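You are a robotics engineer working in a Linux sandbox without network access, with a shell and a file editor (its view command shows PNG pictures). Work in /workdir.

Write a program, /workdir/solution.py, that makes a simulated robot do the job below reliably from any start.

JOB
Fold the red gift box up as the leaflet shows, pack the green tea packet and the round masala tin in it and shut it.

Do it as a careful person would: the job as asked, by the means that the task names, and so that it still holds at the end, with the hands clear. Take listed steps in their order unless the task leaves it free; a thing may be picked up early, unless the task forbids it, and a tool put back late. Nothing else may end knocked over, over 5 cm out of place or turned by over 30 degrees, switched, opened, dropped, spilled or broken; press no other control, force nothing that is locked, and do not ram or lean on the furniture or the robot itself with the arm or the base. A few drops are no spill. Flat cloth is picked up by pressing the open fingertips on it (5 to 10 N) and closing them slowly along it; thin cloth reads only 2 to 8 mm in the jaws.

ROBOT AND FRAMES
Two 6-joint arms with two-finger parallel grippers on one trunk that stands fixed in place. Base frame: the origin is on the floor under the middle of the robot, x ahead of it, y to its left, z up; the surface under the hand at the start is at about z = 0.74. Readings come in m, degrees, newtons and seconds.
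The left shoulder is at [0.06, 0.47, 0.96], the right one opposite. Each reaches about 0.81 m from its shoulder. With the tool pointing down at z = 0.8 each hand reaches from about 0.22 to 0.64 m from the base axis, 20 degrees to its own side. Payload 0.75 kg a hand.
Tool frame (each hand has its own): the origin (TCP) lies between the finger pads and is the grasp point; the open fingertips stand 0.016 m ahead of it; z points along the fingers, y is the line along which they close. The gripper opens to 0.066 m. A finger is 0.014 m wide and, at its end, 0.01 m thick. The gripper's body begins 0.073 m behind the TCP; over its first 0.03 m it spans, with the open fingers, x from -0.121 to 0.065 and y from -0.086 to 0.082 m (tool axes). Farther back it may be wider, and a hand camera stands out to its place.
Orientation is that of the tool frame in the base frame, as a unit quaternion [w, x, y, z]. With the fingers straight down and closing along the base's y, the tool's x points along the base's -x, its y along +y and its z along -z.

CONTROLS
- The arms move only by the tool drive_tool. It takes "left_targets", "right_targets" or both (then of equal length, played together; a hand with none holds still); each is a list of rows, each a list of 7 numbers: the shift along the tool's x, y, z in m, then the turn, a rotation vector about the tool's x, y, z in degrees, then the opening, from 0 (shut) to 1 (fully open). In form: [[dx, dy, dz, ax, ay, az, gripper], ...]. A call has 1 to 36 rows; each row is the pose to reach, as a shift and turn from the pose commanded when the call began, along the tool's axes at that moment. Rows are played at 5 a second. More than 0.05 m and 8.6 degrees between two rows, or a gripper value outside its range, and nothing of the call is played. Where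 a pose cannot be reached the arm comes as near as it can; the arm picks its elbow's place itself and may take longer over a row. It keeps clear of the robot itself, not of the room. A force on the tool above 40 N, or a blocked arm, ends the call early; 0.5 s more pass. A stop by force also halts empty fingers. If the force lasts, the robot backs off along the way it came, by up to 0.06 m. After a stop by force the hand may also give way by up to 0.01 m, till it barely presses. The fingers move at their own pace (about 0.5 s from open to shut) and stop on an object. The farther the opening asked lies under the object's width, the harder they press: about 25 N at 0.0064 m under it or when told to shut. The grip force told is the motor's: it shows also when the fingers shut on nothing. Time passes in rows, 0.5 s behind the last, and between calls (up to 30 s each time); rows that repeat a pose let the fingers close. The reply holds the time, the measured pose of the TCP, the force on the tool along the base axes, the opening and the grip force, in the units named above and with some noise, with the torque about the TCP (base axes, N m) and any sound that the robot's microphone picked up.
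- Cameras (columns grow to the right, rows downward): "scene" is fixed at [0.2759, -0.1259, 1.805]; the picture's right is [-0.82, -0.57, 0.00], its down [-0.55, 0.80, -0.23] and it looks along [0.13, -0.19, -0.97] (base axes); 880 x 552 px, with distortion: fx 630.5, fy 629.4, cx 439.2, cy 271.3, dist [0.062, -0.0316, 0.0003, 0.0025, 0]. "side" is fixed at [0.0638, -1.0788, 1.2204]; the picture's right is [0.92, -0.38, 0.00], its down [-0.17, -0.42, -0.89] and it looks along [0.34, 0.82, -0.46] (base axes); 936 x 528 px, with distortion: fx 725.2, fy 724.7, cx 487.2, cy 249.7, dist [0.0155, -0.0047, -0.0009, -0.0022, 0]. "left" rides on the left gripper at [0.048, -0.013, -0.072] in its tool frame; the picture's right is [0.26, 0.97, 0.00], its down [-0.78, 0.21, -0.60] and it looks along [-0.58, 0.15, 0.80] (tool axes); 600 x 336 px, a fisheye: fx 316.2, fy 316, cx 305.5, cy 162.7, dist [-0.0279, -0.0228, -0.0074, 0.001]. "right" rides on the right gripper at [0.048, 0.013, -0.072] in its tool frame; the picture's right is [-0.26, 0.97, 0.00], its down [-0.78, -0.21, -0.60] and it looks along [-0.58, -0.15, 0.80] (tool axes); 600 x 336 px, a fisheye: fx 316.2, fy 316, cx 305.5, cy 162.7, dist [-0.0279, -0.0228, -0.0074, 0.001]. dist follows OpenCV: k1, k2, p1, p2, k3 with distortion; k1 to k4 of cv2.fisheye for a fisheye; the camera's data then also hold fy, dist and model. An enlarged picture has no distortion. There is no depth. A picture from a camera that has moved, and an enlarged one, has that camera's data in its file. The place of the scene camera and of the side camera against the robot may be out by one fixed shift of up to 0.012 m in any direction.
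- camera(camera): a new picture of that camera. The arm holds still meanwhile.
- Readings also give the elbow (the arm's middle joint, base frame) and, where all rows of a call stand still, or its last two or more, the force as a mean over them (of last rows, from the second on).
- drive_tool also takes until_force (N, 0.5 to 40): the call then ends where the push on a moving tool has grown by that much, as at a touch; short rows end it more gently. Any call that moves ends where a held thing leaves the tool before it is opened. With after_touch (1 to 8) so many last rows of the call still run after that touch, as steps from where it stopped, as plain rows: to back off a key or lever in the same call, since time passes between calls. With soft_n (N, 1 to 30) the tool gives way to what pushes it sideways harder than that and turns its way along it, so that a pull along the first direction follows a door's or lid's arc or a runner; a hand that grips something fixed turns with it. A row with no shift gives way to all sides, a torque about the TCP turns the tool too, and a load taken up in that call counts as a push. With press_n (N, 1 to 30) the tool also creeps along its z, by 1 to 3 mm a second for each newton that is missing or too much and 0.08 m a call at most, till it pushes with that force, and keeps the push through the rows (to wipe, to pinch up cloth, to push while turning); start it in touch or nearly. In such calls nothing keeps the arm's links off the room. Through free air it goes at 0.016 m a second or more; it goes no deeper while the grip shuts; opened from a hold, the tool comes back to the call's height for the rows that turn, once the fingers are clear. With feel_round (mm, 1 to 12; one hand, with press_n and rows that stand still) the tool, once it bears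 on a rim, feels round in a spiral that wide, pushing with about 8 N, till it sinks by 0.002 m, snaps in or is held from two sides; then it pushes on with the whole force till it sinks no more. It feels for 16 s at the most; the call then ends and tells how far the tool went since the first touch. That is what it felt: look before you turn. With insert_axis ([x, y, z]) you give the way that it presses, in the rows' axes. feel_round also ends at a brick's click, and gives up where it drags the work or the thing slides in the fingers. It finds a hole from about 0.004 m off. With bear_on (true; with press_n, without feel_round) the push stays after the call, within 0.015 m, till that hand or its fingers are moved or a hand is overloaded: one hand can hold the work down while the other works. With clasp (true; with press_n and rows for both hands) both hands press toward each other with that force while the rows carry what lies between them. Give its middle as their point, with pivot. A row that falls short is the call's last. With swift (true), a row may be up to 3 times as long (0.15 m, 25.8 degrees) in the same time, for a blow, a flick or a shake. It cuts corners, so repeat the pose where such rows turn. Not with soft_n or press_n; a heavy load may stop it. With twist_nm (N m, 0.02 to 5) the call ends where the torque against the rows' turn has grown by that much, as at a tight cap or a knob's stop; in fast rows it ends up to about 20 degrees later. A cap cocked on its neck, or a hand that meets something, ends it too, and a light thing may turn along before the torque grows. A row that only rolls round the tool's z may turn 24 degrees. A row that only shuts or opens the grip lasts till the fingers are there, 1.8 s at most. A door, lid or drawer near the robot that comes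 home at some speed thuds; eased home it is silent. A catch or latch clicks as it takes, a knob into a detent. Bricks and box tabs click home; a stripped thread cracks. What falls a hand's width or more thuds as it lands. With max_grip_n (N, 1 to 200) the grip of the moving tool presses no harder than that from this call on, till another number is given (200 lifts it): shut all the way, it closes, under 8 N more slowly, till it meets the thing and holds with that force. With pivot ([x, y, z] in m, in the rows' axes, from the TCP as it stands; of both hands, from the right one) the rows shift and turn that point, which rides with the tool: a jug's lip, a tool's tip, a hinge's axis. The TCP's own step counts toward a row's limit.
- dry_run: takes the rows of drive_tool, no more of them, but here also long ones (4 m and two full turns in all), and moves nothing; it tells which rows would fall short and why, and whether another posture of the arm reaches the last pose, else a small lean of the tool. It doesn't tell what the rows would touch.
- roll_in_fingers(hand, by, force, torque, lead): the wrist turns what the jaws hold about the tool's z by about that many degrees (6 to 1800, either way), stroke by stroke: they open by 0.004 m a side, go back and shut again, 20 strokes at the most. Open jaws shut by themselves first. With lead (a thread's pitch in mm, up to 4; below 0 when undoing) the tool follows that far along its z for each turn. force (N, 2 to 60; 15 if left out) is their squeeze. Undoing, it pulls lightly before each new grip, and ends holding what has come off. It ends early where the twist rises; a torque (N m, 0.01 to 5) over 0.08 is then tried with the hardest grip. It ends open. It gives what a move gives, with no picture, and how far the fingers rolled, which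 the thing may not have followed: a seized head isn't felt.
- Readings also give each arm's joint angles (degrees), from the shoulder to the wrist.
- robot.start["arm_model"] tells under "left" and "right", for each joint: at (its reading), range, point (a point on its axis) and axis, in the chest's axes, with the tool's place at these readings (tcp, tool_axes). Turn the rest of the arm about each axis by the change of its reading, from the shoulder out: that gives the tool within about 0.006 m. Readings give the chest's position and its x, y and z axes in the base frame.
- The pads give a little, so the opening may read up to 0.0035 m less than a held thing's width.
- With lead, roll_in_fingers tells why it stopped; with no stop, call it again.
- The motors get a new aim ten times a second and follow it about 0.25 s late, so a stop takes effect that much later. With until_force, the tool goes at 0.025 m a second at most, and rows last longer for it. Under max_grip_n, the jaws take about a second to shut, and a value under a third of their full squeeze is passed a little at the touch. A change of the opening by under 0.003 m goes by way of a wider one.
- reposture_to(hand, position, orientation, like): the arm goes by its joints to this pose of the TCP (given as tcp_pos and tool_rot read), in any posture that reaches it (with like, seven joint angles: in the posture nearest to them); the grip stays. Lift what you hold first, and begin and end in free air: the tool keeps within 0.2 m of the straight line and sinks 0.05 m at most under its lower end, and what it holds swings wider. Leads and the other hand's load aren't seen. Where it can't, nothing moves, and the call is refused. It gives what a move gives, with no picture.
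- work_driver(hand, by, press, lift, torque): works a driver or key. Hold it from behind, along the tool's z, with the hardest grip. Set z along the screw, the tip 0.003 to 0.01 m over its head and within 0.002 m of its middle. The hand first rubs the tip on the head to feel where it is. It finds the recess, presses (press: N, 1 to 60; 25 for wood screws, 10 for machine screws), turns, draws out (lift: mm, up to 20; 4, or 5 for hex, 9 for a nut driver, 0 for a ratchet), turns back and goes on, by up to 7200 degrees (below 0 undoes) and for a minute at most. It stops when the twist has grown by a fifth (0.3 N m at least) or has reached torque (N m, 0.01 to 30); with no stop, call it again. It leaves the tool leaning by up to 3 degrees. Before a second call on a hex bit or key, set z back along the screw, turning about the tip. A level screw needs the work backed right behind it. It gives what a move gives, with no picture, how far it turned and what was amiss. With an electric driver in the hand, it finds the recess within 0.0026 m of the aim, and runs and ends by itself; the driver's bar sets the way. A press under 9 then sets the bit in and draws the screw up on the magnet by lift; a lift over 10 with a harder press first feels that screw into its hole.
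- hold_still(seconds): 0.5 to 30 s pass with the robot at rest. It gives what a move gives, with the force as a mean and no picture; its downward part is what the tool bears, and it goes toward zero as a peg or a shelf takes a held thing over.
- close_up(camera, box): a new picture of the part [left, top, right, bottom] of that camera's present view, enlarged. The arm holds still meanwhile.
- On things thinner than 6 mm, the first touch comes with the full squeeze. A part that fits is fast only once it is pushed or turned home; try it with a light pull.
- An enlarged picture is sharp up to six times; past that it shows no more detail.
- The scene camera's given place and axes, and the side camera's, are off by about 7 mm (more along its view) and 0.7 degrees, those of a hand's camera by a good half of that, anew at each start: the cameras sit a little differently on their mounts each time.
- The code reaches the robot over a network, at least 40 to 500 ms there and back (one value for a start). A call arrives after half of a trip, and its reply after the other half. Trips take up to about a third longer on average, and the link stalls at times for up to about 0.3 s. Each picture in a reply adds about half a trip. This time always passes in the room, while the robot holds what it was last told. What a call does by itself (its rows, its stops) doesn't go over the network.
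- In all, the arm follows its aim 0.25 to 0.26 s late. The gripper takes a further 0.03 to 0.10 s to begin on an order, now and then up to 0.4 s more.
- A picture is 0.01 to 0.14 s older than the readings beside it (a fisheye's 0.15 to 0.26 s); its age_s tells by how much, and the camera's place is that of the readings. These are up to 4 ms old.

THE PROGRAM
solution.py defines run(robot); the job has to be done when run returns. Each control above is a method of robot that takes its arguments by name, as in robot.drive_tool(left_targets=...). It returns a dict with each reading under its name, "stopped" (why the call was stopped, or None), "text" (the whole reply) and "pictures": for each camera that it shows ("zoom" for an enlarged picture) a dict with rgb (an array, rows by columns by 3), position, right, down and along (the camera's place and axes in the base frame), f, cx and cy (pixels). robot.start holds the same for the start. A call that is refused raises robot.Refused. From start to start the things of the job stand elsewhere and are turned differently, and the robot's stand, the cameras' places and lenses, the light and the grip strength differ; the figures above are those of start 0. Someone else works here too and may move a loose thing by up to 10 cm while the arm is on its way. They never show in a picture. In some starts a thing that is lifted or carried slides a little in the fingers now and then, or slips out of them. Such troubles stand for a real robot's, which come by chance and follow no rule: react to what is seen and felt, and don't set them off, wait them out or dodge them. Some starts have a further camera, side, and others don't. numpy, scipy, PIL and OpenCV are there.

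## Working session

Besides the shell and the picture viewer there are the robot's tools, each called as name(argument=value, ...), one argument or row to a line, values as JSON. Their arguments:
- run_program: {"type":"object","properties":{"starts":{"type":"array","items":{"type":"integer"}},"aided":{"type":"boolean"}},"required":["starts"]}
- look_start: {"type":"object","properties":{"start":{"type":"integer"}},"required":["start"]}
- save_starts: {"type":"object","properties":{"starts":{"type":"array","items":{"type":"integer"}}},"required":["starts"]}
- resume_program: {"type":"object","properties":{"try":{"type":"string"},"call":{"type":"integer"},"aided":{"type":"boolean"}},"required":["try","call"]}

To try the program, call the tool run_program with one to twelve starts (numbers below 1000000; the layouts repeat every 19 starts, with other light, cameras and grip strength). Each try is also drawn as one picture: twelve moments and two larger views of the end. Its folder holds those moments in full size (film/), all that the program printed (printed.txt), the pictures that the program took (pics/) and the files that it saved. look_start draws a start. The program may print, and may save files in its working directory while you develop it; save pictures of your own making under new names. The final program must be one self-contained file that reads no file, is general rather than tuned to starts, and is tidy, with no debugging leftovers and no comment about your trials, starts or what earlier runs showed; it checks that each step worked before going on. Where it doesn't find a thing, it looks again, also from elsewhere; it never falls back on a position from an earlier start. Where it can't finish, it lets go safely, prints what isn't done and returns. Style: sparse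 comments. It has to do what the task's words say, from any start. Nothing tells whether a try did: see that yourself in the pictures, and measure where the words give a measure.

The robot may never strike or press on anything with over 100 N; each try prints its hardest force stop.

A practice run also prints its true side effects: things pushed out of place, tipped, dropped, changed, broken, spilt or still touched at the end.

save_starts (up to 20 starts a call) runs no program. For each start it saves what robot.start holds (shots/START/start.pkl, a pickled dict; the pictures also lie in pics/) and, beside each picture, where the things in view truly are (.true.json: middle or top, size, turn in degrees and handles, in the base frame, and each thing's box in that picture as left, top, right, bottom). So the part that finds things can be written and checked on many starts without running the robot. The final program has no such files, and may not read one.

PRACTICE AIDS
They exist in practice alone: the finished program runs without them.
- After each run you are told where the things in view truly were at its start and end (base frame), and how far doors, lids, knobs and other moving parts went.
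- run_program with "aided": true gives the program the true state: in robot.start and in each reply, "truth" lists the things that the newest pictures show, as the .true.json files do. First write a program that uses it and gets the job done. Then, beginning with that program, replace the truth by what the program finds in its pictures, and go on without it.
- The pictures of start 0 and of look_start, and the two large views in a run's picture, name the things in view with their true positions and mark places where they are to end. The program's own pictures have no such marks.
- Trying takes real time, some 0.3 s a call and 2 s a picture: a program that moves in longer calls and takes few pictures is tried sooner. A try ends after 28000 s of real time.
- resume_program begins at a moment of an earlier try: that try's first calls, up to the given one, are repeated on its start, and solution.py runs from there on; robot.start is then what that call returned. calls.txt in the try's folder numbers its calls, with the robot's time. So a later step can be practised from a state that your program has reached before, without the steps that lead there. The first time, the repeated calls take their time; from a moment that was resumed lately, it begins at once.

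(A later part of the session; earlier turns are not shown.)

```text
truly, parts that move: red gift box left front ear turns from 90 (shut) to 0 (open) degrees: -0 at the start, -10.2 to 151.6 on the way, 89.5 at the end; red gift box left inner wall turns from 90 (shut) to 0 (open) degrees: -0 at the start, -1.3 to 106.5 on the way, 91.4 at the end; red gift box left wall top turns from 90 (shut) to 0 (open) degrees: -0 at the start, -1.7 to 95.7 on the way, 87.8 at the end; red gift box left outer wall turns from 90 (shut) to 0 (open) degrees: 0 at the start, -0.1 to 89.7 on the way, 89.5 at the end; red gift box front wall turns from 90 (shut) to 0 (open) degrees: 0 at the start, -0.5 to 145.3 on the way, 90.4 at the end; red gift box right outer wall turns from 90 (shut) to 0 (open) degrees: 0 at the start, -0.1 to 90.3 on the way, 89.6 at the end; red gift box right front ear turns from 90 (shut) to 0 (open) degrees: -0 at the start, -26.2 to 151.1 on the way, 89.5 at the end; red gift box right wall top turns from 90 (shut) to 0 (open) degrees: -0 at the start, -1.4 to 97.9 on the way, 87.4 at the end
Looking again: the box has moved.
Stopped: it didn't come out right. Not done: making room for the tea, packing the tea, the left wing, the right wing, the tuck flap, shutting the lid.

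start 215: the program ran to its end; ended at 1650 s after 902 calls; force stops 0; side effects: none; picture: runs/102_start215/film.png
truly, at the start (base frame, m): red gift box middle [0.413, -0.12, 0.747], turned 21.0 degrees; green tea packet middle [0.438, 0.198, 0.754], turned -87.0 degrees; red gift box inside top [0.411, -0.116, 0.748], turned 21.0 degrees; round masala tin middle [0.31, 0.323, 0.754], turned 73.0 degrees; red gift box tuck flap middle [0.325, 0.114, 0.747], turned to -0.0 degrees (shut 90.0, open 0.0); red gift box left back ear middle [0.282, -0.08, 0.747], turned to 0.0 degrees (shut 90.0, open 0.0); red gift box right lid wing middle [0.446, 0.074, 0.747], turned to 0.0 degrees (shut 90.0, open 0.0); red gift box left wall top middle [0.276, -0.172, 0.747], turned to -0.0 degrees (shut 90.0, open 0.0); red gift box left outer wall middle [0.305, -0.161, 0.747], turned to 0.0 degrees (shut 90.0, open 0.0); red gift box left inner wall middle [0.247, -0.182, 0.747], turned to -0.0 degrees (shut 90.0, open 0.0); red gift box left lid wing middle [0.26, 0.005, 0.747], turned to 0.0 degrees (shut 90.0, open 0.0); red gift box back wall middle [0.383, -0.04, 0.747], turned to -0.0 degrees (shut 90.0, open 0.0); red gift box left front ear middle [0.341, -0.236, 0.747], turned to -0.0 degrees (shut 90.0, open 0.0); grey work board middle [0.409, -0.08, 0.743], turned -90.0 degrees; red gift box lid middle [0.354, 0.038, 0.747], turned to -0.0 degrees (shut 90.0, open 0.0); blue tea towel middle [0.72, 0.38, 0.758]
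truly, at the end (base frame, m): red gift box middle [0.381, -0.146, 0.747], turned -95.0 degrees; green tea packet middle [0.386, -0.124, 0.756], turned -8.0 degrees; red gift box inside top [0.385, -0.146, 0.748], turned -95.0 degrees; round masala tin middle [0.394, -0.188, 0.756], turned -173.0 degrees; red gift box right wall top middle [0.374, -0.229, 0.805], turned to 88.1 degrees (shut 90.0, open 0.0); red gift box right front ear middle [0.343, -0.226, 0.774], turned to 89.5 degrees (shut 90.0, open 0.0); red gift box right outer wall middle [0.374, -0.231, 0.776], turned to 89.5 degrees (shut 90.0, open 0.0); red gift box right inner wall middle [0.374, -0.226, 0.777], turned to 91.2 degrees (shut 90.0, open 0.0); red gift box right lid wing middle [0.379, -0.223, 0.781], turned to 89.8 degrees (shut 90.0, open 0.0); red gift box right back ear middle [0.407, -0.232, 0.776], turned to 89.5 degrees (shut 90.0, open 0.0); red gift box lid middle [0.386, -0.146, 0.803], turned to 96.3 degrees (shut 90.0, open 0.0); red gift box front wall middle [0.325, -0.141, 0.776], turned to 90.1 degrees (shut 90.0, open 0.0); red gift box tuck flap middle [0.329, -0.141, 0.775], turned to 82.8 degrees (shut 90.0, open 0.0); red gift box back wall middle [0.439, -0.151, 0.776], turned to 85.9 degrees (shut 90.0, open 0.0)
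truly, parts that move: red gift box tuck flap turns from 90 (shut) to 0 (open) degrees: -0 at the start, -0 to 124.5 on the way, 82.8 at the end; red gift box left back ear turns from 90 (shut) to 0 (open) degrees: 0 at the start, -11.2 to 148.5 on the way, 89.5 at the end; red gift box right lid wing turns from 90 (shut) to 0 (open) degrees: 0 at the start, 0 to 156 on the way, 89.8 at the end; red gift box left wall top turns from 90 (shut) to 0 (open) degrees: -0 at the start, -0 to 92 on the way, 89.7 at the end; red gift box left outer wall turns from 90 (shut) to 0 (open) degrees: 0 at the start, -0.1 to 90.2 on the way, 89.5 at the end; red gift box left inner wall turns from 90 (shut) to 0 (open) degrees: -0 at the start, -0 to 106.7 on the way, 89.6 at the end; red gift box left lid wing turns from 90 (shut) to 0 (open) degrees: 0 at the start, 0 to 160.3 on the way, 93.7 at the end; red gift box back wall turns from 90 (shut) to 0 (open) degrees: -0 at the start, -0.2 to 145.9 on the way, 85.9 at the end
Looking again: the green tea packet is not in the hand.

start 216: the program ran to its end; ended at 1585 s after 834 calls; force stops 0; side effects: none; picture: runs/102_start216/film.png
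truly, at the start (base frame, m): red gift box middle [0.388, -0.01, 0.747], turned -141.0 degrees; green tea packet middle [0.297, 0.306, 0.754], turned -74.0 degrees; red gift box inside top [0.391, -0.013, 0.748], turned -141.0 degrees; round masala tin middle [0.416, 0.219, 0.754], turned 25.0 degrees; red gift box right outer wall middle [0.299, -0.082, 0.747], turned to 0.0 degrees (shut 90.0, open 0.0); grey work board middle [0.407, -0.082, 0.743], turned -90.0 degrees; red gift box front wall middle [0.335, 0.056, 0.747], turned to 0.0 degrees (shut 90.0, open 0.0); red gift box back wall middle [0.441, -0.076, 0.747], turned to -0.0 degrees (shut 90.0, open 0.0); red gift box right wall top middle [0.274, -0.102, 0.747], turned to -0.0 degrees (shut 90.0, open 0.0); red gift box right front ear middle [0.252, -0.013, 0.747], turned to -0.0 degrees (shut 90.0, open 0.0); red gift box right back ear middle [0.356, -0.143, 0.747], turned to 0.0 degrees (shut 90.0, open 0.0); red gift box right inner wall middle [0.25, -0.121, 0.747], turned to -0.0 degrees (shut 90.0, open 0.0); red gift box left outer wall middle [0.477, 0.062, 0.747], turned to 0.0 degrees (shut 90.0, open 0.0); red gift box left front ear middle [0.42, 0.123, 0.747], turned to -0.0 degrees (shut 90.0, open 0.0); red gift box left back ear middle [0.524, -0.007, 0.747], turned to 0.0 degrees (shut 90.0, open 0.0); red gift box lid middle [0.494, -0.141, 0.747], turned to -0.0 degrees (shut 90.0, open 0.0)
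truly, at the end (base frame, m): red gift box middle [0.39, -0.156, 0.747], turned -87.0 degrees; green tea packet middle [0.391, -0.134, 0.756], turned -178.0 degrees; red gift box inside top [0.394, -0.156, 0.748], turned -87.0 degrees; round masala tin middle [0.41, -0.195, 0.756], turned 120.0 degrees; red gift box right wall top middle [0.394, -0.24, 0.805], turned to 88.1 degrees (shut 90.0, open 0.0); red gift box right front ear middle [0.363, -0.241, 0.775], turned to 89.5 degrees (shut 90.0, open 0.0); red gift box right outer wall middle [0.395, -0.242, 0.776], turned to 89.5 degrees (shut 90.0, open 0.0); red gift box right inner wall middle [0.394, -0.237, 0.777], turned to 91.2 degrees (shut 90.0, open 0.0); red gift box right lid wing middle [0.399, -0.232, 0.781], turned to 93.1 degrees (shut 90.0, open 0.0); red gift box right back ear middle [0.428, -0.238, 0.776], turned to 89.5 degrees (shut 90.0, open 0.0); red gift box lid middle [0.396, -0.156, 0.803], turned to 96.4 degrees (shut 90.0, open 0.0); red gift box front wall middle [0.334, -0.159, 0.776], turned to 89.8 degrees (shut 90.0, open 0.0); red gift box tuck flap middle [0.339, -0.158, 0.775], turned to 82.6 degrees (shut 90.0, open 0.0); red gift box back wall middle [0.448, -0.153, 0.776], turned to 85.7 degrees (shut 90.0, open 0.0)
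truly, parts that move: red gift box right outer wall turns from 90 (shut) to 0 (open) degrees: 0 at the start, -0.1 to 90.2 on the way, 89.5 at the end; red gift box front wall turns from 90 (shut) to 0 (open) degrees: 0 at the start, -0.1 to 145.8 on the way, 89.8 at the end; red gift box back wall turns from 90 (shut) to 0 (open) degrees: -0 at the start, -0.6 to 145.6 on the way, 85.7 at the end; red gift box right wall top turns from 90 (shut) to 0 (open) degrees: -0 at the start, -0.8 to 95.6 on the way, 88.1 at the end; red gift box right front ear turns from 90 (shut) to 0 (open) degrees: -0 at the start, -27.3 to 152.1 on the way, 89.5 at the end; red gift box right back ear turns from 90 (shut) to 0 (open) degrees: 0 at the start, -26.5 to 147.9 on the way, 89.5 at the end; red gift box right inner wall turns from 90 (shut) to 0 (open) degrees: -0 at the start, -0 to 108.2 on the way, 91.2 at the end; red gift box left outer wall turns from 90 (shut) to 0 (open) degrees: 0 at the start, -0.1 to 89.8 on the way, 89.5 at the end

start 217: the program ran to its end; ended at 1545 s after 796 calls; force stops 0; side effects: none; picture: runs/102_start217/film.png
truly, at the start (base frame, m): red gift box middle [0.334, -0.082, 0.747], turned -90.0 degrees; green tea packet middle [0.38, 0.274, 0.754], turned 69.0 degrees; red gift box inside top [0.338, -0.082, 0.748], turned -90.0 degrees; round masala tin middle [0.467, 0.152, 0.754], turned 158.0 degrees; red gift box back wall middle [0.419, -0.082, 0.747], turned to -0.0 degrees (shut 90.0, open 0.0); grey work board middle [0.407, -0.082, 0.743], turned -90.0 degrees; red gift box right outer wall middle [0.334, -0.197, 0.747], turned to 0.0 degrees (shut 90.0, open 0.0); red gift box front wall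 middle [0.249, -0.082, 0.747], turned to 0.0 degrees (shut 90.0, open 0.0); red gift box right back ear middle [0.417, -0.19, 0.747], turned to 0.0 degrees (shut 90.0, open 0.0); red gift box right front ear middle [0.251, -0.19, 0.747], turned to -0.0 degrees (shut 90.0, open 0.0); red gift box right wall top middle [0.334, -0.228, 0.747], turned to -0.0 degrees (shut 90.0, open 0.0); red gift box left outer wall middle [0.334, 0.033, 0.747], turned to 0.0 degrees (shut 90.0, open 0.0); red gift box right inner wall middle [0.334, -0.259, 0.747], turned to -0.0 degrees (shut 90.0, open 0.0); red gift box left back ear middle [0.417, 0.026, 0.747], turned to 0.0 degrees (shut 90.0, open 0.0); red gift box left front ear middle [0.251, 0.026, 0.747], turned to -0.0 degrees (shut 90.0, open 0.0); red gift box lid middle [0.503, -0.082, 0.747], turned to -0.0 degrees (shut 90.0, open 0.0)
truly, at the end (base frame, m): red gift box middle [0.384, -0.158, 0.747], turned -95.0 degrees; green tea packet middle [0.392, -0.137, 0.756], turned 174.0 degrees; red gift box inside top [0.388, -0.158, 0.748], turned -95.0 degrees; round masala tin middle [0.403, -0.201, 0.756], turned -52.0 degrees; red gift box right wall top middle [0.376, -0.241, 0.805], turned to 88.6 degrees (shut 90.0, open 0.0); red gift box right front ear middle [0.345, -0.238, 0.774], turned to 89.5 degrees (shut 90.0, open 0.0); red gift box right outer wall middle [0.376, -0.244, 0.776], turned to 89.5 degrees (shut 90.0, open 0.0); red gift box right inner wall middle [0.376, -0.238, 0.777], turned to 90.7 degrees (shut 90.0, open 0.0); red gift box right lid wing middle [0.382, -0.235, 0.781], turned to 91.7 degrees (shut 90.0, open 0.0); red gift box right back ear middle [0.41, -0.244, 0.776], turned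 to 89.5 degrees (shut 90.0, open 0.0); red gift box lid middle [0.389, -0.158, 0.803], turned to 96.5 degrees (shut 90.0, open 0.0); red gift box front wall middle [0.328, -0.153, 0.776], turned to 90.5 degrees (shut 90.0, open 0.0); red gift box tuck flap middle [0.333, -0.153, 0.775], turned to 82.6 degrees (shut 90.0, open 0.0); red gift box back wall middle [0.442, -0.163, 0.776], turned to 85.6 degrees (shut 90.0, open 0.0)
truly, parts that move: red gift box back wall turns from 90 (shut) to 0 (open) degrees: -0 at the start, -0.3 to 145.6 on the way, 85.6 at the end; red gift box right outer wall turns from 90 (shut) to 0 (open) degrees: 0 at the start, -0.2 to 89.8 on the way, 89.5 at the end; red gift box front wall turns from 90 (shut) to 0 (open) degrees: 0 at the start, -0.2 to 143 on the way, 90.5 at the end; red gift box right back ear turns from 90 (shut) to 0 (open) degrees: 0 at the start, -26.4 to 150.4 on the way, 89.5 at the end; red gift box right front ear turns from 90 (shut) to 0 (open) degrees: -0 at the start, -16 to 151.6 on the way, 89.5 at the end; red gift box right wall top turns from 90 (shut) to 0 (open) degrees: -0 at the start, -0.3 to 93.3 on the way, 88.6 at the end; red gift box left outer wall turns from 90 (shut) to 0 (open) degrees: 0 at the start, -2.4 to 89.8 on the way, 89.5 at the end; red gift box right inner wall turns from 90 (shut) to 0 (open) degrees: -0 at the start, -0 to 107.4 on the way, 90.7 at the end
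Looking again: the box can't be slid to a place where the hands reach it.

start 218: the program ran to its end; ended at 1612 s after 884 calls; force stops 0; side effects: none; picture: runs/102_start218/film.png
truly, at the start (base frame, m): red gift box middle [0.329, -0.091, 0.747], turned -90.0 degrees; green tea packet middle [0.486, 0.255, 0.754], turned -151.0 degrees; red gift box inside top [0.333, -0.091, 0.748], turned -90.0 degrees; round masala tin middle [0.279, 0.3, 0.754], turned -100.0 degrees; red gift box back wall middle [0.414, -0.091, 0.747], turned to -0.0 degrees (shut 90.0, open 0.0); grey work board middle [0.402, -0.091, 0.743], turned -90.0 degrees; red gift box left outer wall middle [0.33, 0.024, 0.747], turned to 0.0 degrees (shut 90.0, open 0.0); red gift box left back ear middle [0.413, 0.017, 0.747], turned to 0.0 degrees (shut 90.0, open 0.0); red gift box front wall middle [0.245, -0.09, 0.747], turned to 0.0 degrees (shut 90.0, open 0.0); red gift box left wall top middle [0.33, 0.055, 0.747], turned to -0.0 degrees (shut 90.0, open 0.0); red gift box left front ear middle [0.246, 0.018, 0.747], turned to -0.0 degrees (shut 90.0, open 0.0); red gift box left inner wall middle [0.33, 0.086, 0.747], turned to -0.0 degrees (shut 90.0, open 0.0); red gift box right outer wall middle [0.329, -0.206, 0.747], turned to 0.0 degrees (shut 90.0, open 0.0); red gift box lid middle [0.498, -0.092, 0.747], turned to -0.0 degrees (shut 90.0, open 0.0); red gift box right back ear middle [0.412, -0.199, 0.747], turned to 0.0 degrees (shut 90.0, open 0.0); red gift box left lid wing middle [0.5, 0.008, 0.747], turned to 0.0 degrees (shut 90.0, open 0.0)
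truly, at the end (base frame, m): red gift box middle [0.375, -0.158, 0.747], turned -86.0 degrees; green tea packet middle [0.378, -0.131, 0.756], turned -175.0 degrees; red gift box inside top [0.379, -0.158, 0.748], turned -86.0 degrees; round masala tin middle [0.39, -0.202, 0.756], turned 39.0 degrees; red gift box right wall top middle [0.381, -0.241, 0.805], turned to 87.4 degrees (shut 90.0, open 0.0); red gift box right front ear middle [0.349, -0.243, 0.775], turned to 89.5 degrees (shut 90.0, open 0.0); red gift box right outer wall middle [0.381, -0.244, 0.776], turned to 89.5 degrees (shut 90.0, open 0.0); red gift box right inner wall middle [0.38, -0.239, 0.777], turned to 91.9 degrees (shut 90.0, open 0.0); red gift box right lid wing middle [0.384, -0.234, 0.782], turned to 92.2 degrees (shut 90.0, open 0.0); red gift box right back ear middle [0.414, -0.239, 0.776], turned to 89.5 degrees (shut 90.0, open 0.0); red gift box lid middle [0.38, -0.158, 0.804], turned to 95.2 degrees (shut 90.0, open 0.0); red gift box tuck flap middle [0.324, -0.161, 0.777], turned to 83.9 degrees (shut 90.0, open 0.0); red gift box front wall middle [0.319, -0.162, 0.776], turned to 89.5 degrees (shut 90.0, open 0.0); red gift box back wall middle [0.433, -0.154, 0.776], turned to 85.9 degrees (shut 90.0, open 0.0)
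truly, parts that move: red gift box back wall turns from 90 (shut) to 0 (open) degrees: -0 at the start, -0.5 to 145 on the way, 85.9 at the end; red gift box left outer wall turns from 90 (shut) to 0 (open) degrees: 0 at the start, -0.8 to 89.7 on the way, 89.5 at the end; red gift box left back ear turns from 90 (shut) to 0 (open) degrees: 0 at the start, -9.3 to 148.2 on the way, 89.5 at the end; red gift box front wall turns from 90 (shut) to 0 (open) degrees: 0 at the start, -0.1 to 145.5 on the way, 89.5 at the end; red gift box left wall top turns from 90 (shut) to 0 (open) degrees: -0 at the start, -0.6 to 93.5 on the way, 87.8 at the end; red gift box left front ear turns from 90 (shut) to 0 (open) degrees: -0 at the start, -10.6 to 152.1 on the way, 89.5 at the end; red gift box left inner wall turns from 90 (shut) to 0 (open) degrees: -0 at the start, -1.3 to 107.1 on the way, 91.4 at the end; red gift box right outer wall turns from 90 (shut) to 0 (open) degrees: 0 at the start, -0.1 to 90 on the way, 89.5 at the end

start 219: the program ran to its end; ended at 2703 s after 1102 calls; force stops 0; side effects: none; picture: runs/102_start219/film.png
truly, at the start (base frame, m): red gift box middle [0.303, -0.187, 0.747], turned -158.0 degrees; green tea packet middle [0.579, 0.129, 0.754], turned 48.0 degrees; red gift box inside top [0.305, -0.191, 0.748], turned -158.0 degrees; round masala tin middle [0.47, 0.064, 0.754], turned -68.0 degrees; red gift box back wall middle [0.335, -0.266, 0.747], turned to -0.0 degrees (shut 90.0, open 0.0); grey work board middle [0.371, -0.204, 0.743], turned -135.0 degrees; red gift box left back ear middle [0.435, -0.224, 0.747], turned to 0.0 degrees (shut 90.0, open 0.0); red gift box lid middle [0.367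, -0.344, 0.747], turned to -0.0 degrees (shut 90.0, open 0.0); red gift box left outer wall middle [0.41, -0.144, 0.747], turned to 0.0 degrees (shut 90.0, open 0.0); red gift box right back ear middle [0.234, -0.305, 0.747], turned to 0.0 degrees (shut 90.0, open 0.0); red gift box left lid wing middle [0.459, -0.308, 0.747], turned to 0.0 degrees (shut 90.0, open 0.0); red gift box left wall top middle [0.439, -0.133, 0.747], turned to -0.0 degrees (shut 90.0, open 0.0); red gift box right outer wall middle [0.197, -0.23, 0.747], turned to 0.0 degrees (shut 90.0, open 0.0); red gift box front wall middle [0.272, -0.109, 0.747], turned to 0.0 degrees (shut 90.0, open 0.0); red gift box right lid wing middle [0.275, -0.383, 0.747], turned to 0.0 degrees (shut 90.0, open 0.0); red gift box left front ear middle [0.372, -0.07, 0.747], turned to -0.0 degrees (shut 90.0, open 0.0)
truly, at the end (base frame, m): red gift box middle [0.293, -0.211, 0.803], turned -34.0 degrees; green tea packet middle [0.516, 0.178, 0.754], turned 60.0 degrees; red gift box inside top [0.293, -0.21, 0.799], turned -34.0 degrees; round masala tin middle [0.34, -0.186, 0.758], turned -83.0 degrees; red gift box right front ear middle [0.376, -0.237, 0.837], turned to 89.5 degrees (shut 90.0, open 0.0); red gift box front wall middle [0.306, -0.191, 0.861], turned to 89.0 degrees (shut 90.0, open 0.0); red gift box right outer wall middle [0.38, -0.235, 0.805], turned to 89.5 degrees (shut 90.0, open 0.0); red gift box right inner wall middle [0.377, -0.232, 0.805], turned to 89.8 degrees (shut 90.0, open 0.0); yellow napkin middle [0.343, -0.681, 0.754]; red gift box right wall top middle [0.394, -0.21, 0.807], turned to 90.3 degrees (shut 90.0, open 0.0); red gift box right back ear middle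 [0.38, -0.231, 0.772], turned to 89.5 degrees (shut 90.0, open 0.0); red gift box left front ear middle [0.237, -0.144, 0.837], turned to 89.5 degrees (shut 90.0, open 0.0); leaflet middle [0.639, -0.426, 0.873], turned -134.0 degrees; grey work board middle [0.374, -0.203, 0.743], turned -135.0 degrees; red gift box back wall middle [0.311, -0.183, 0.747], turned to 85.4 degrees (shut 90.0, open 0.0); red gift box left inner wall middle [0.242, -0.142, 0.805], turned to 89.3 degrees (shut 90.0, open 0.0)
truly, parts that move: red gift box back wall turns from 90 (shut) to 0 (open) degrees: -0 at the start, -0.3 to 145.6 on the way, 85.4 at the end; red gift box left back ear turns from 90 (shut) to 0 (open) degrees: 0 at the start, -10.6 to 149.9 on the way, 89.5 at the end; red gift box lid turns from 90 (shut) to 0 (open) degrees: -0 at the start, -0.1 to 14.1 on the way, 13.5 at the end; red gift box left outer wall turns from 90 (shut) to 0 (open) degrees: 0 at the start, -0.3 to 89.9 on the way, 89.5 at the end; red gift box right back ear turns from 90 (shut) to 0 (open) degrees: 0 at the start, -28.1 to 154 on the way, 89.5 at the end; red gift box left lid wing turns from 90 (shut) to 0 (open) degrees: 0 at the start, 0 to 1.2 on the way, 0.9 at the end; red gift box left wall top turns from 90 (shut) to 0 (open) degrees: -0 at the start, -1 to 99.9 on the way, 90 at the end; red gift box right outer wall turns from 90 (shut) to 0 (open) degrees: 0 at the start, -0.3 to 89.8 on the way, 89.5 at the end
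Looking again: it found no way there; nothing moved.
Looking again: the box has moved.
Looking again: the box doesn't look as it should.
Looking again: the box doesn't look as it should.
Looking again: the box doesn't look as it should.
Looking again: the box doesn't look as it should.
Looking again: the box doesn't look as it should.
Looking again: the box doesn't look as it should.
Looking again: the box doesn't look as it should.
Looking again: it found no way there; nothing moved.
Looking again: the box doesn't look as it should.
Looking again: the box doesn't look as it should.
Looking again: the box doesn't look as it should.
Looking again: the box doesn't look as it should.
Stopped: the box doesn't look as it should. Not done: packing the tea, the left wing, the right wing, the tuck flap, shutting the lid.

start 220: the program ran to its end; ended at 1884 s after 896 calls; force stops 0; side effects: none; picture: runs/102_start220/film.png
truly, at the start (base frame, m): red gift box middle [0.348, -0.203, 0.747], turned -70.0 degrees; green tea packet middle [0.442, 0.135, 0.754], turned 155.0 degrees; red gift box inside top [0.352, -0.201, 0.748], turned -70.0 degrees; round masala tin middle [0.287, 0.202, 0.754], turned -25.0 degrees; red gift box left inner wall middle [0.288, -0.036, 0.747], turned to -0.0 degrees (shut 90.0, open 0.0); red gift box left wall top middle [0.298, -0.065, 0.747], turned to -0.0 degrees (shut 90.0, open 0.0); red gift box left back ear middle [0.39, -0.073, 0.747], turned to 0.0 degrees (shut 90.0, open 0.0); red gift box left outer wall middle [0.309, -0.094, 0.747], turned to 0.0 degrees (shut 90.0, open 0.0); red gift box left lid wing middle [0.475, -0.052, 0.747], turned to 0.0 degrees (shut 90.0, open 0.0); red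 gift box right outer wall middle [0.387, -0.311, 0.747], turned to 0.0 degrees (shut 90.0, open 0.0); red gift box right front ear middle [0.306, -0.333, 0.747], turned to -0.0 degrees (shut 90.0, open 0.0); red gift box right wall top middle [0.397, -0.34, 0.747], turned to -0.0 degrees (shut 90.0, open 0.0); grey work board middle [0.406, -0.134, 0.743], turned -90.0 degrees; red gift box front wall middle [0.268, -0.231, 0.747], turned to 0.0 degrees (shut 90.0, open 0.0); red gift box right back ear middle [0.463, -0.276, 0.747], turned to 0.0 degrees (shut 90.0, open 0.0); red gift box right inner wall middle [0.408, -0.369, 0.747], turned to -0.0 degrees (shut 90.0, open 0.0)
truly, at the end (base frame, m): red gift box middle [0.382, -0.167, 0.747], turned -87.0 degrees; green tea packet middle [0.389, -0.143, 0.756], turned -176.0 degrees; red gift box inside top [0.386, -0.166, 0.748], turned -87.0 degrees; round masala tin middle [0.398, -0.21, 0.756], turned 123.0 degrees; red gift box right wall top middle [0.387, -0.25, 0.805], turned to 88.2 degrees (shut 90.0, open 0.0); red gift box right front ear middle [0.355, -0.252, 0.775], turned to 89.5 degrees (shut 90.0, open 0.0); red gift box right outer wall middle [0.387, -0.253, 0.776], turned to 89.5 degrees (shut 90.0, open 0.0); red gift box right inner wall middle [0.387, -0.247, 0.777], turned to 91.0 degrees (shut 90.0, open 0.0); red gift box right lid wing middle [0.391, -0.243, 0.781], turned to 92.1 degrees (shut 90.0, open 0.0); red gift box right back ear middle [0.42, -0.248, 0.776], turned to 89.5 degrees (shut 90.0, open 0.0); red gift box lid middle [0.388, -0.166, 0.803], turned to 96.6 degrees (shut 90.0, open 0.0); red gift box front wall middle [0.326, -0.17, 0.776], turned to 89.5 degrees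 (shut 90.0, open 0.0); red gift box tuck flap middle [0.331, -0.17, 0.775], turned to 82.5 degrees (shut 90.0, open 0.0); red gift box back wall middle [0.44, -0.163, 0.776], turned to 85.6 degrees (shut 90.0, open 0.0)
truly, parts that move: red gift box left inner wall turns from 90 (shut) to 0 (open) degrees: -0 at the start, -0 to 108.3 on the way, 91.8 at the end; red gift box left wall top turns from 90 (shut) to 0 (open) degrees: -0 at the start, -1.2 to 91 on the way, 87.4 at the end; red gift box left back ear turns from 90 (shut) to 0 (open) degrees: 0 at the start, -12.2 to 144.4 on the way, 89.5 at the end; red gift box left outer wall turns from 90 (shut) to 0 (open) degrees: 0 at the start, -0.1 to 89.8 on the way, 89.5 at the end; red gift box left lid wing turns from 90 (shut) to 0 (open) degrees: 0 at the start, 0 to 158.5 on the way, 92 at the end; red gift box right outer wall turns from 90 (shut) to 0 (open) degrees: 0 at the start, -0.2 to 90 on the way, 89.5 at the end; red gift box right front ear turns from 90 (shut) to 0 (open) degrees: -0 at the start, -24 to 152.4 on the way, 89.5 at the end; red gift box right wall top turns from 90 (shut) to 0 (open) degrees: -0 at the start, -1.1 to 97.4 on the way, 88.2 at the end
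Looking again: it found no way there; nothing moved.

start 221: the program ran to its end; ended at 1537 s after 804 calls; force stops 0; side effects: none; picture: runs/102_start221/film.png
truly, at the start (base frame, m): red gift box middle [0.376, -0.108, 0.747], turned -92.0 degrees; green tea packet middle [0.475, 0.213, 0.754], turned -149.0 degrees; red gift box inside top [0.38, -0.109, 0.748], turned -92.0 degrees; round masala tin middle [0.279, 0.193, 0.754], turned -99.0 degrees; red gift box front wall middle [0.292, -0.106, 0.747], turned to 0.0 degrees (shut 90.0, open 0.0); red gift box right front ear middle [0.289, -0.214, 0.747], turned to -0.0 degrees (shut 90.0, open 0.0); red gift box right outer wall middle [0.372, -0.223, 0.747], turned to 0.0 degrees (shut 90.0, open 0.0); red gift box left front ear middle [0.297, 0.002, 0.747], turned to -0.0 degrees (shut 90.0, open 0.0); grey work board middle [0.445, -0.137, 0.743], turned -90.0 degrees; red gift box back wall middle [0.461, -0.111, 0.747], turned to -0.0 degrees (shut 90.0, open 0.0); red gift box left outer wall middle [0.38, 0.006, 0.747], turned to 0.0 degrees (shut 90.0, open 0.0); red gift box right wall top middle [0.371, -0.255, 0.747], turned to -0.0 degrees (shut 90.0, open 0.0); red gift box left wall top middle [0.381, 0.038, 0.747], turned to -0.0 degrees (shut 90.0, open 0.0); red gift box right back ear middle [0.456, -0.219, 0.747], turned to 0.0 degrees (shut 90.0, open 0.0); red gift box left inner wall middle [0.382, 0.069, 0.747], turned to -0.0 degrees (shut 90.0, open 0.0); red gift box left back ear middle [0.463, -0.003, 0.747], turned to 0.0 degrees (shut 90.0, open 0.0)
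truly, at the end (base frame, m): red gift box middle [0.383, -0.16, 0.747], turned -88.0 degrees; green tea packet middle [0.389, -0.136, 0.756], turned 1.0 degrees; red gift box inside top [0.387, -0.16, 0.748], turned -88.0 degrees; round masala tin middle [0.405, -0.203, 0.756], turned 17.0 degrees; red gift box right wall top middle [0.386, -0.244, 0.805], turned to 87.8 degrees (shut 90.0, open 0.0); red gift box right front ear middle [0.355, -0.245, 0.774], turned to 89.5 degrees (shut 90.0, open 0.0); red gift box right outer wall middle [0.386, -0.246, 0.776], turned to 89.5 degrees (shut 90.0, open 0.0); red gift box right inner wall middle [0.386, -0.241, 0.777], turned to 91.5 degrees (shut 90.0, open 0.0); red gift box right lid wing middle [0.39, -0.237, 0.781], turned to 90.4 degrees (shut 90.0, open 0.0); red gift box right back ear middle [0.419, -0.243, 0.776], turned to 89.5 degrees (shut 90.0, open 0.0); red gift box lid middle [0.389, -0.16, 0.803], turned to 96.5 degrees (shut 90.0, open 0.0); red gift box front wall middle [0.327, -0.162, 0.776], turned to 90.3 degrees (shut 90.0, open 0.0); red gift box tuck flap middle [0.332, -0.162, 0.775], turned to 82.5 degrees (shut 90.0, open 0.0); red gift box back wall middle [0.441, -0.158, 0.776], turned to 85.6 degrees (shut 90.0, open 0.0)
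truly, parts that move: red gift box front wall turns from 90 (shut) to 0 (open) degrees: 0 at the start, -0.3 to 145.6 on the way, 90.3 at the end; red gift box right front ear turns from 90 (shut) to 0 (open) degrees: -0 at the start, -26.5 to 152 on the way, 89.5 at the end; red gift box right outer wall turns from 90 (shut) to 0 (open) degrees: 0 at the start, -0.1 to 90.3 on the way, 89.5 at the end; red gift box left front ear turns from 90 (shut) to 0 (open) degrees: -0 at the start, -9.7 to 151.5 on the way, 89.5 at the end; red gift box back wall turns from 90 (shut) to 0 (open) degrees: -0 at the start, -0.4 to 145.8 on the way, 85.6 at the end; red gift box left outer wall turns from 90 (shut) to 0 (open) degrees: 0 at the start, -0.6 to 90.1 on the way, 89.5 at the end; red gift box right wall top turns from 90 (shut) to 0 (open) degrees: -0 at the start, -1.3 to 92.5 on the way, 87.8 at the end; red gift box left wall top turns from 90 (shut) to 0 (open) degrees: -0 at the start, -0.9 to 91 on the way, 87.5 at the end
```

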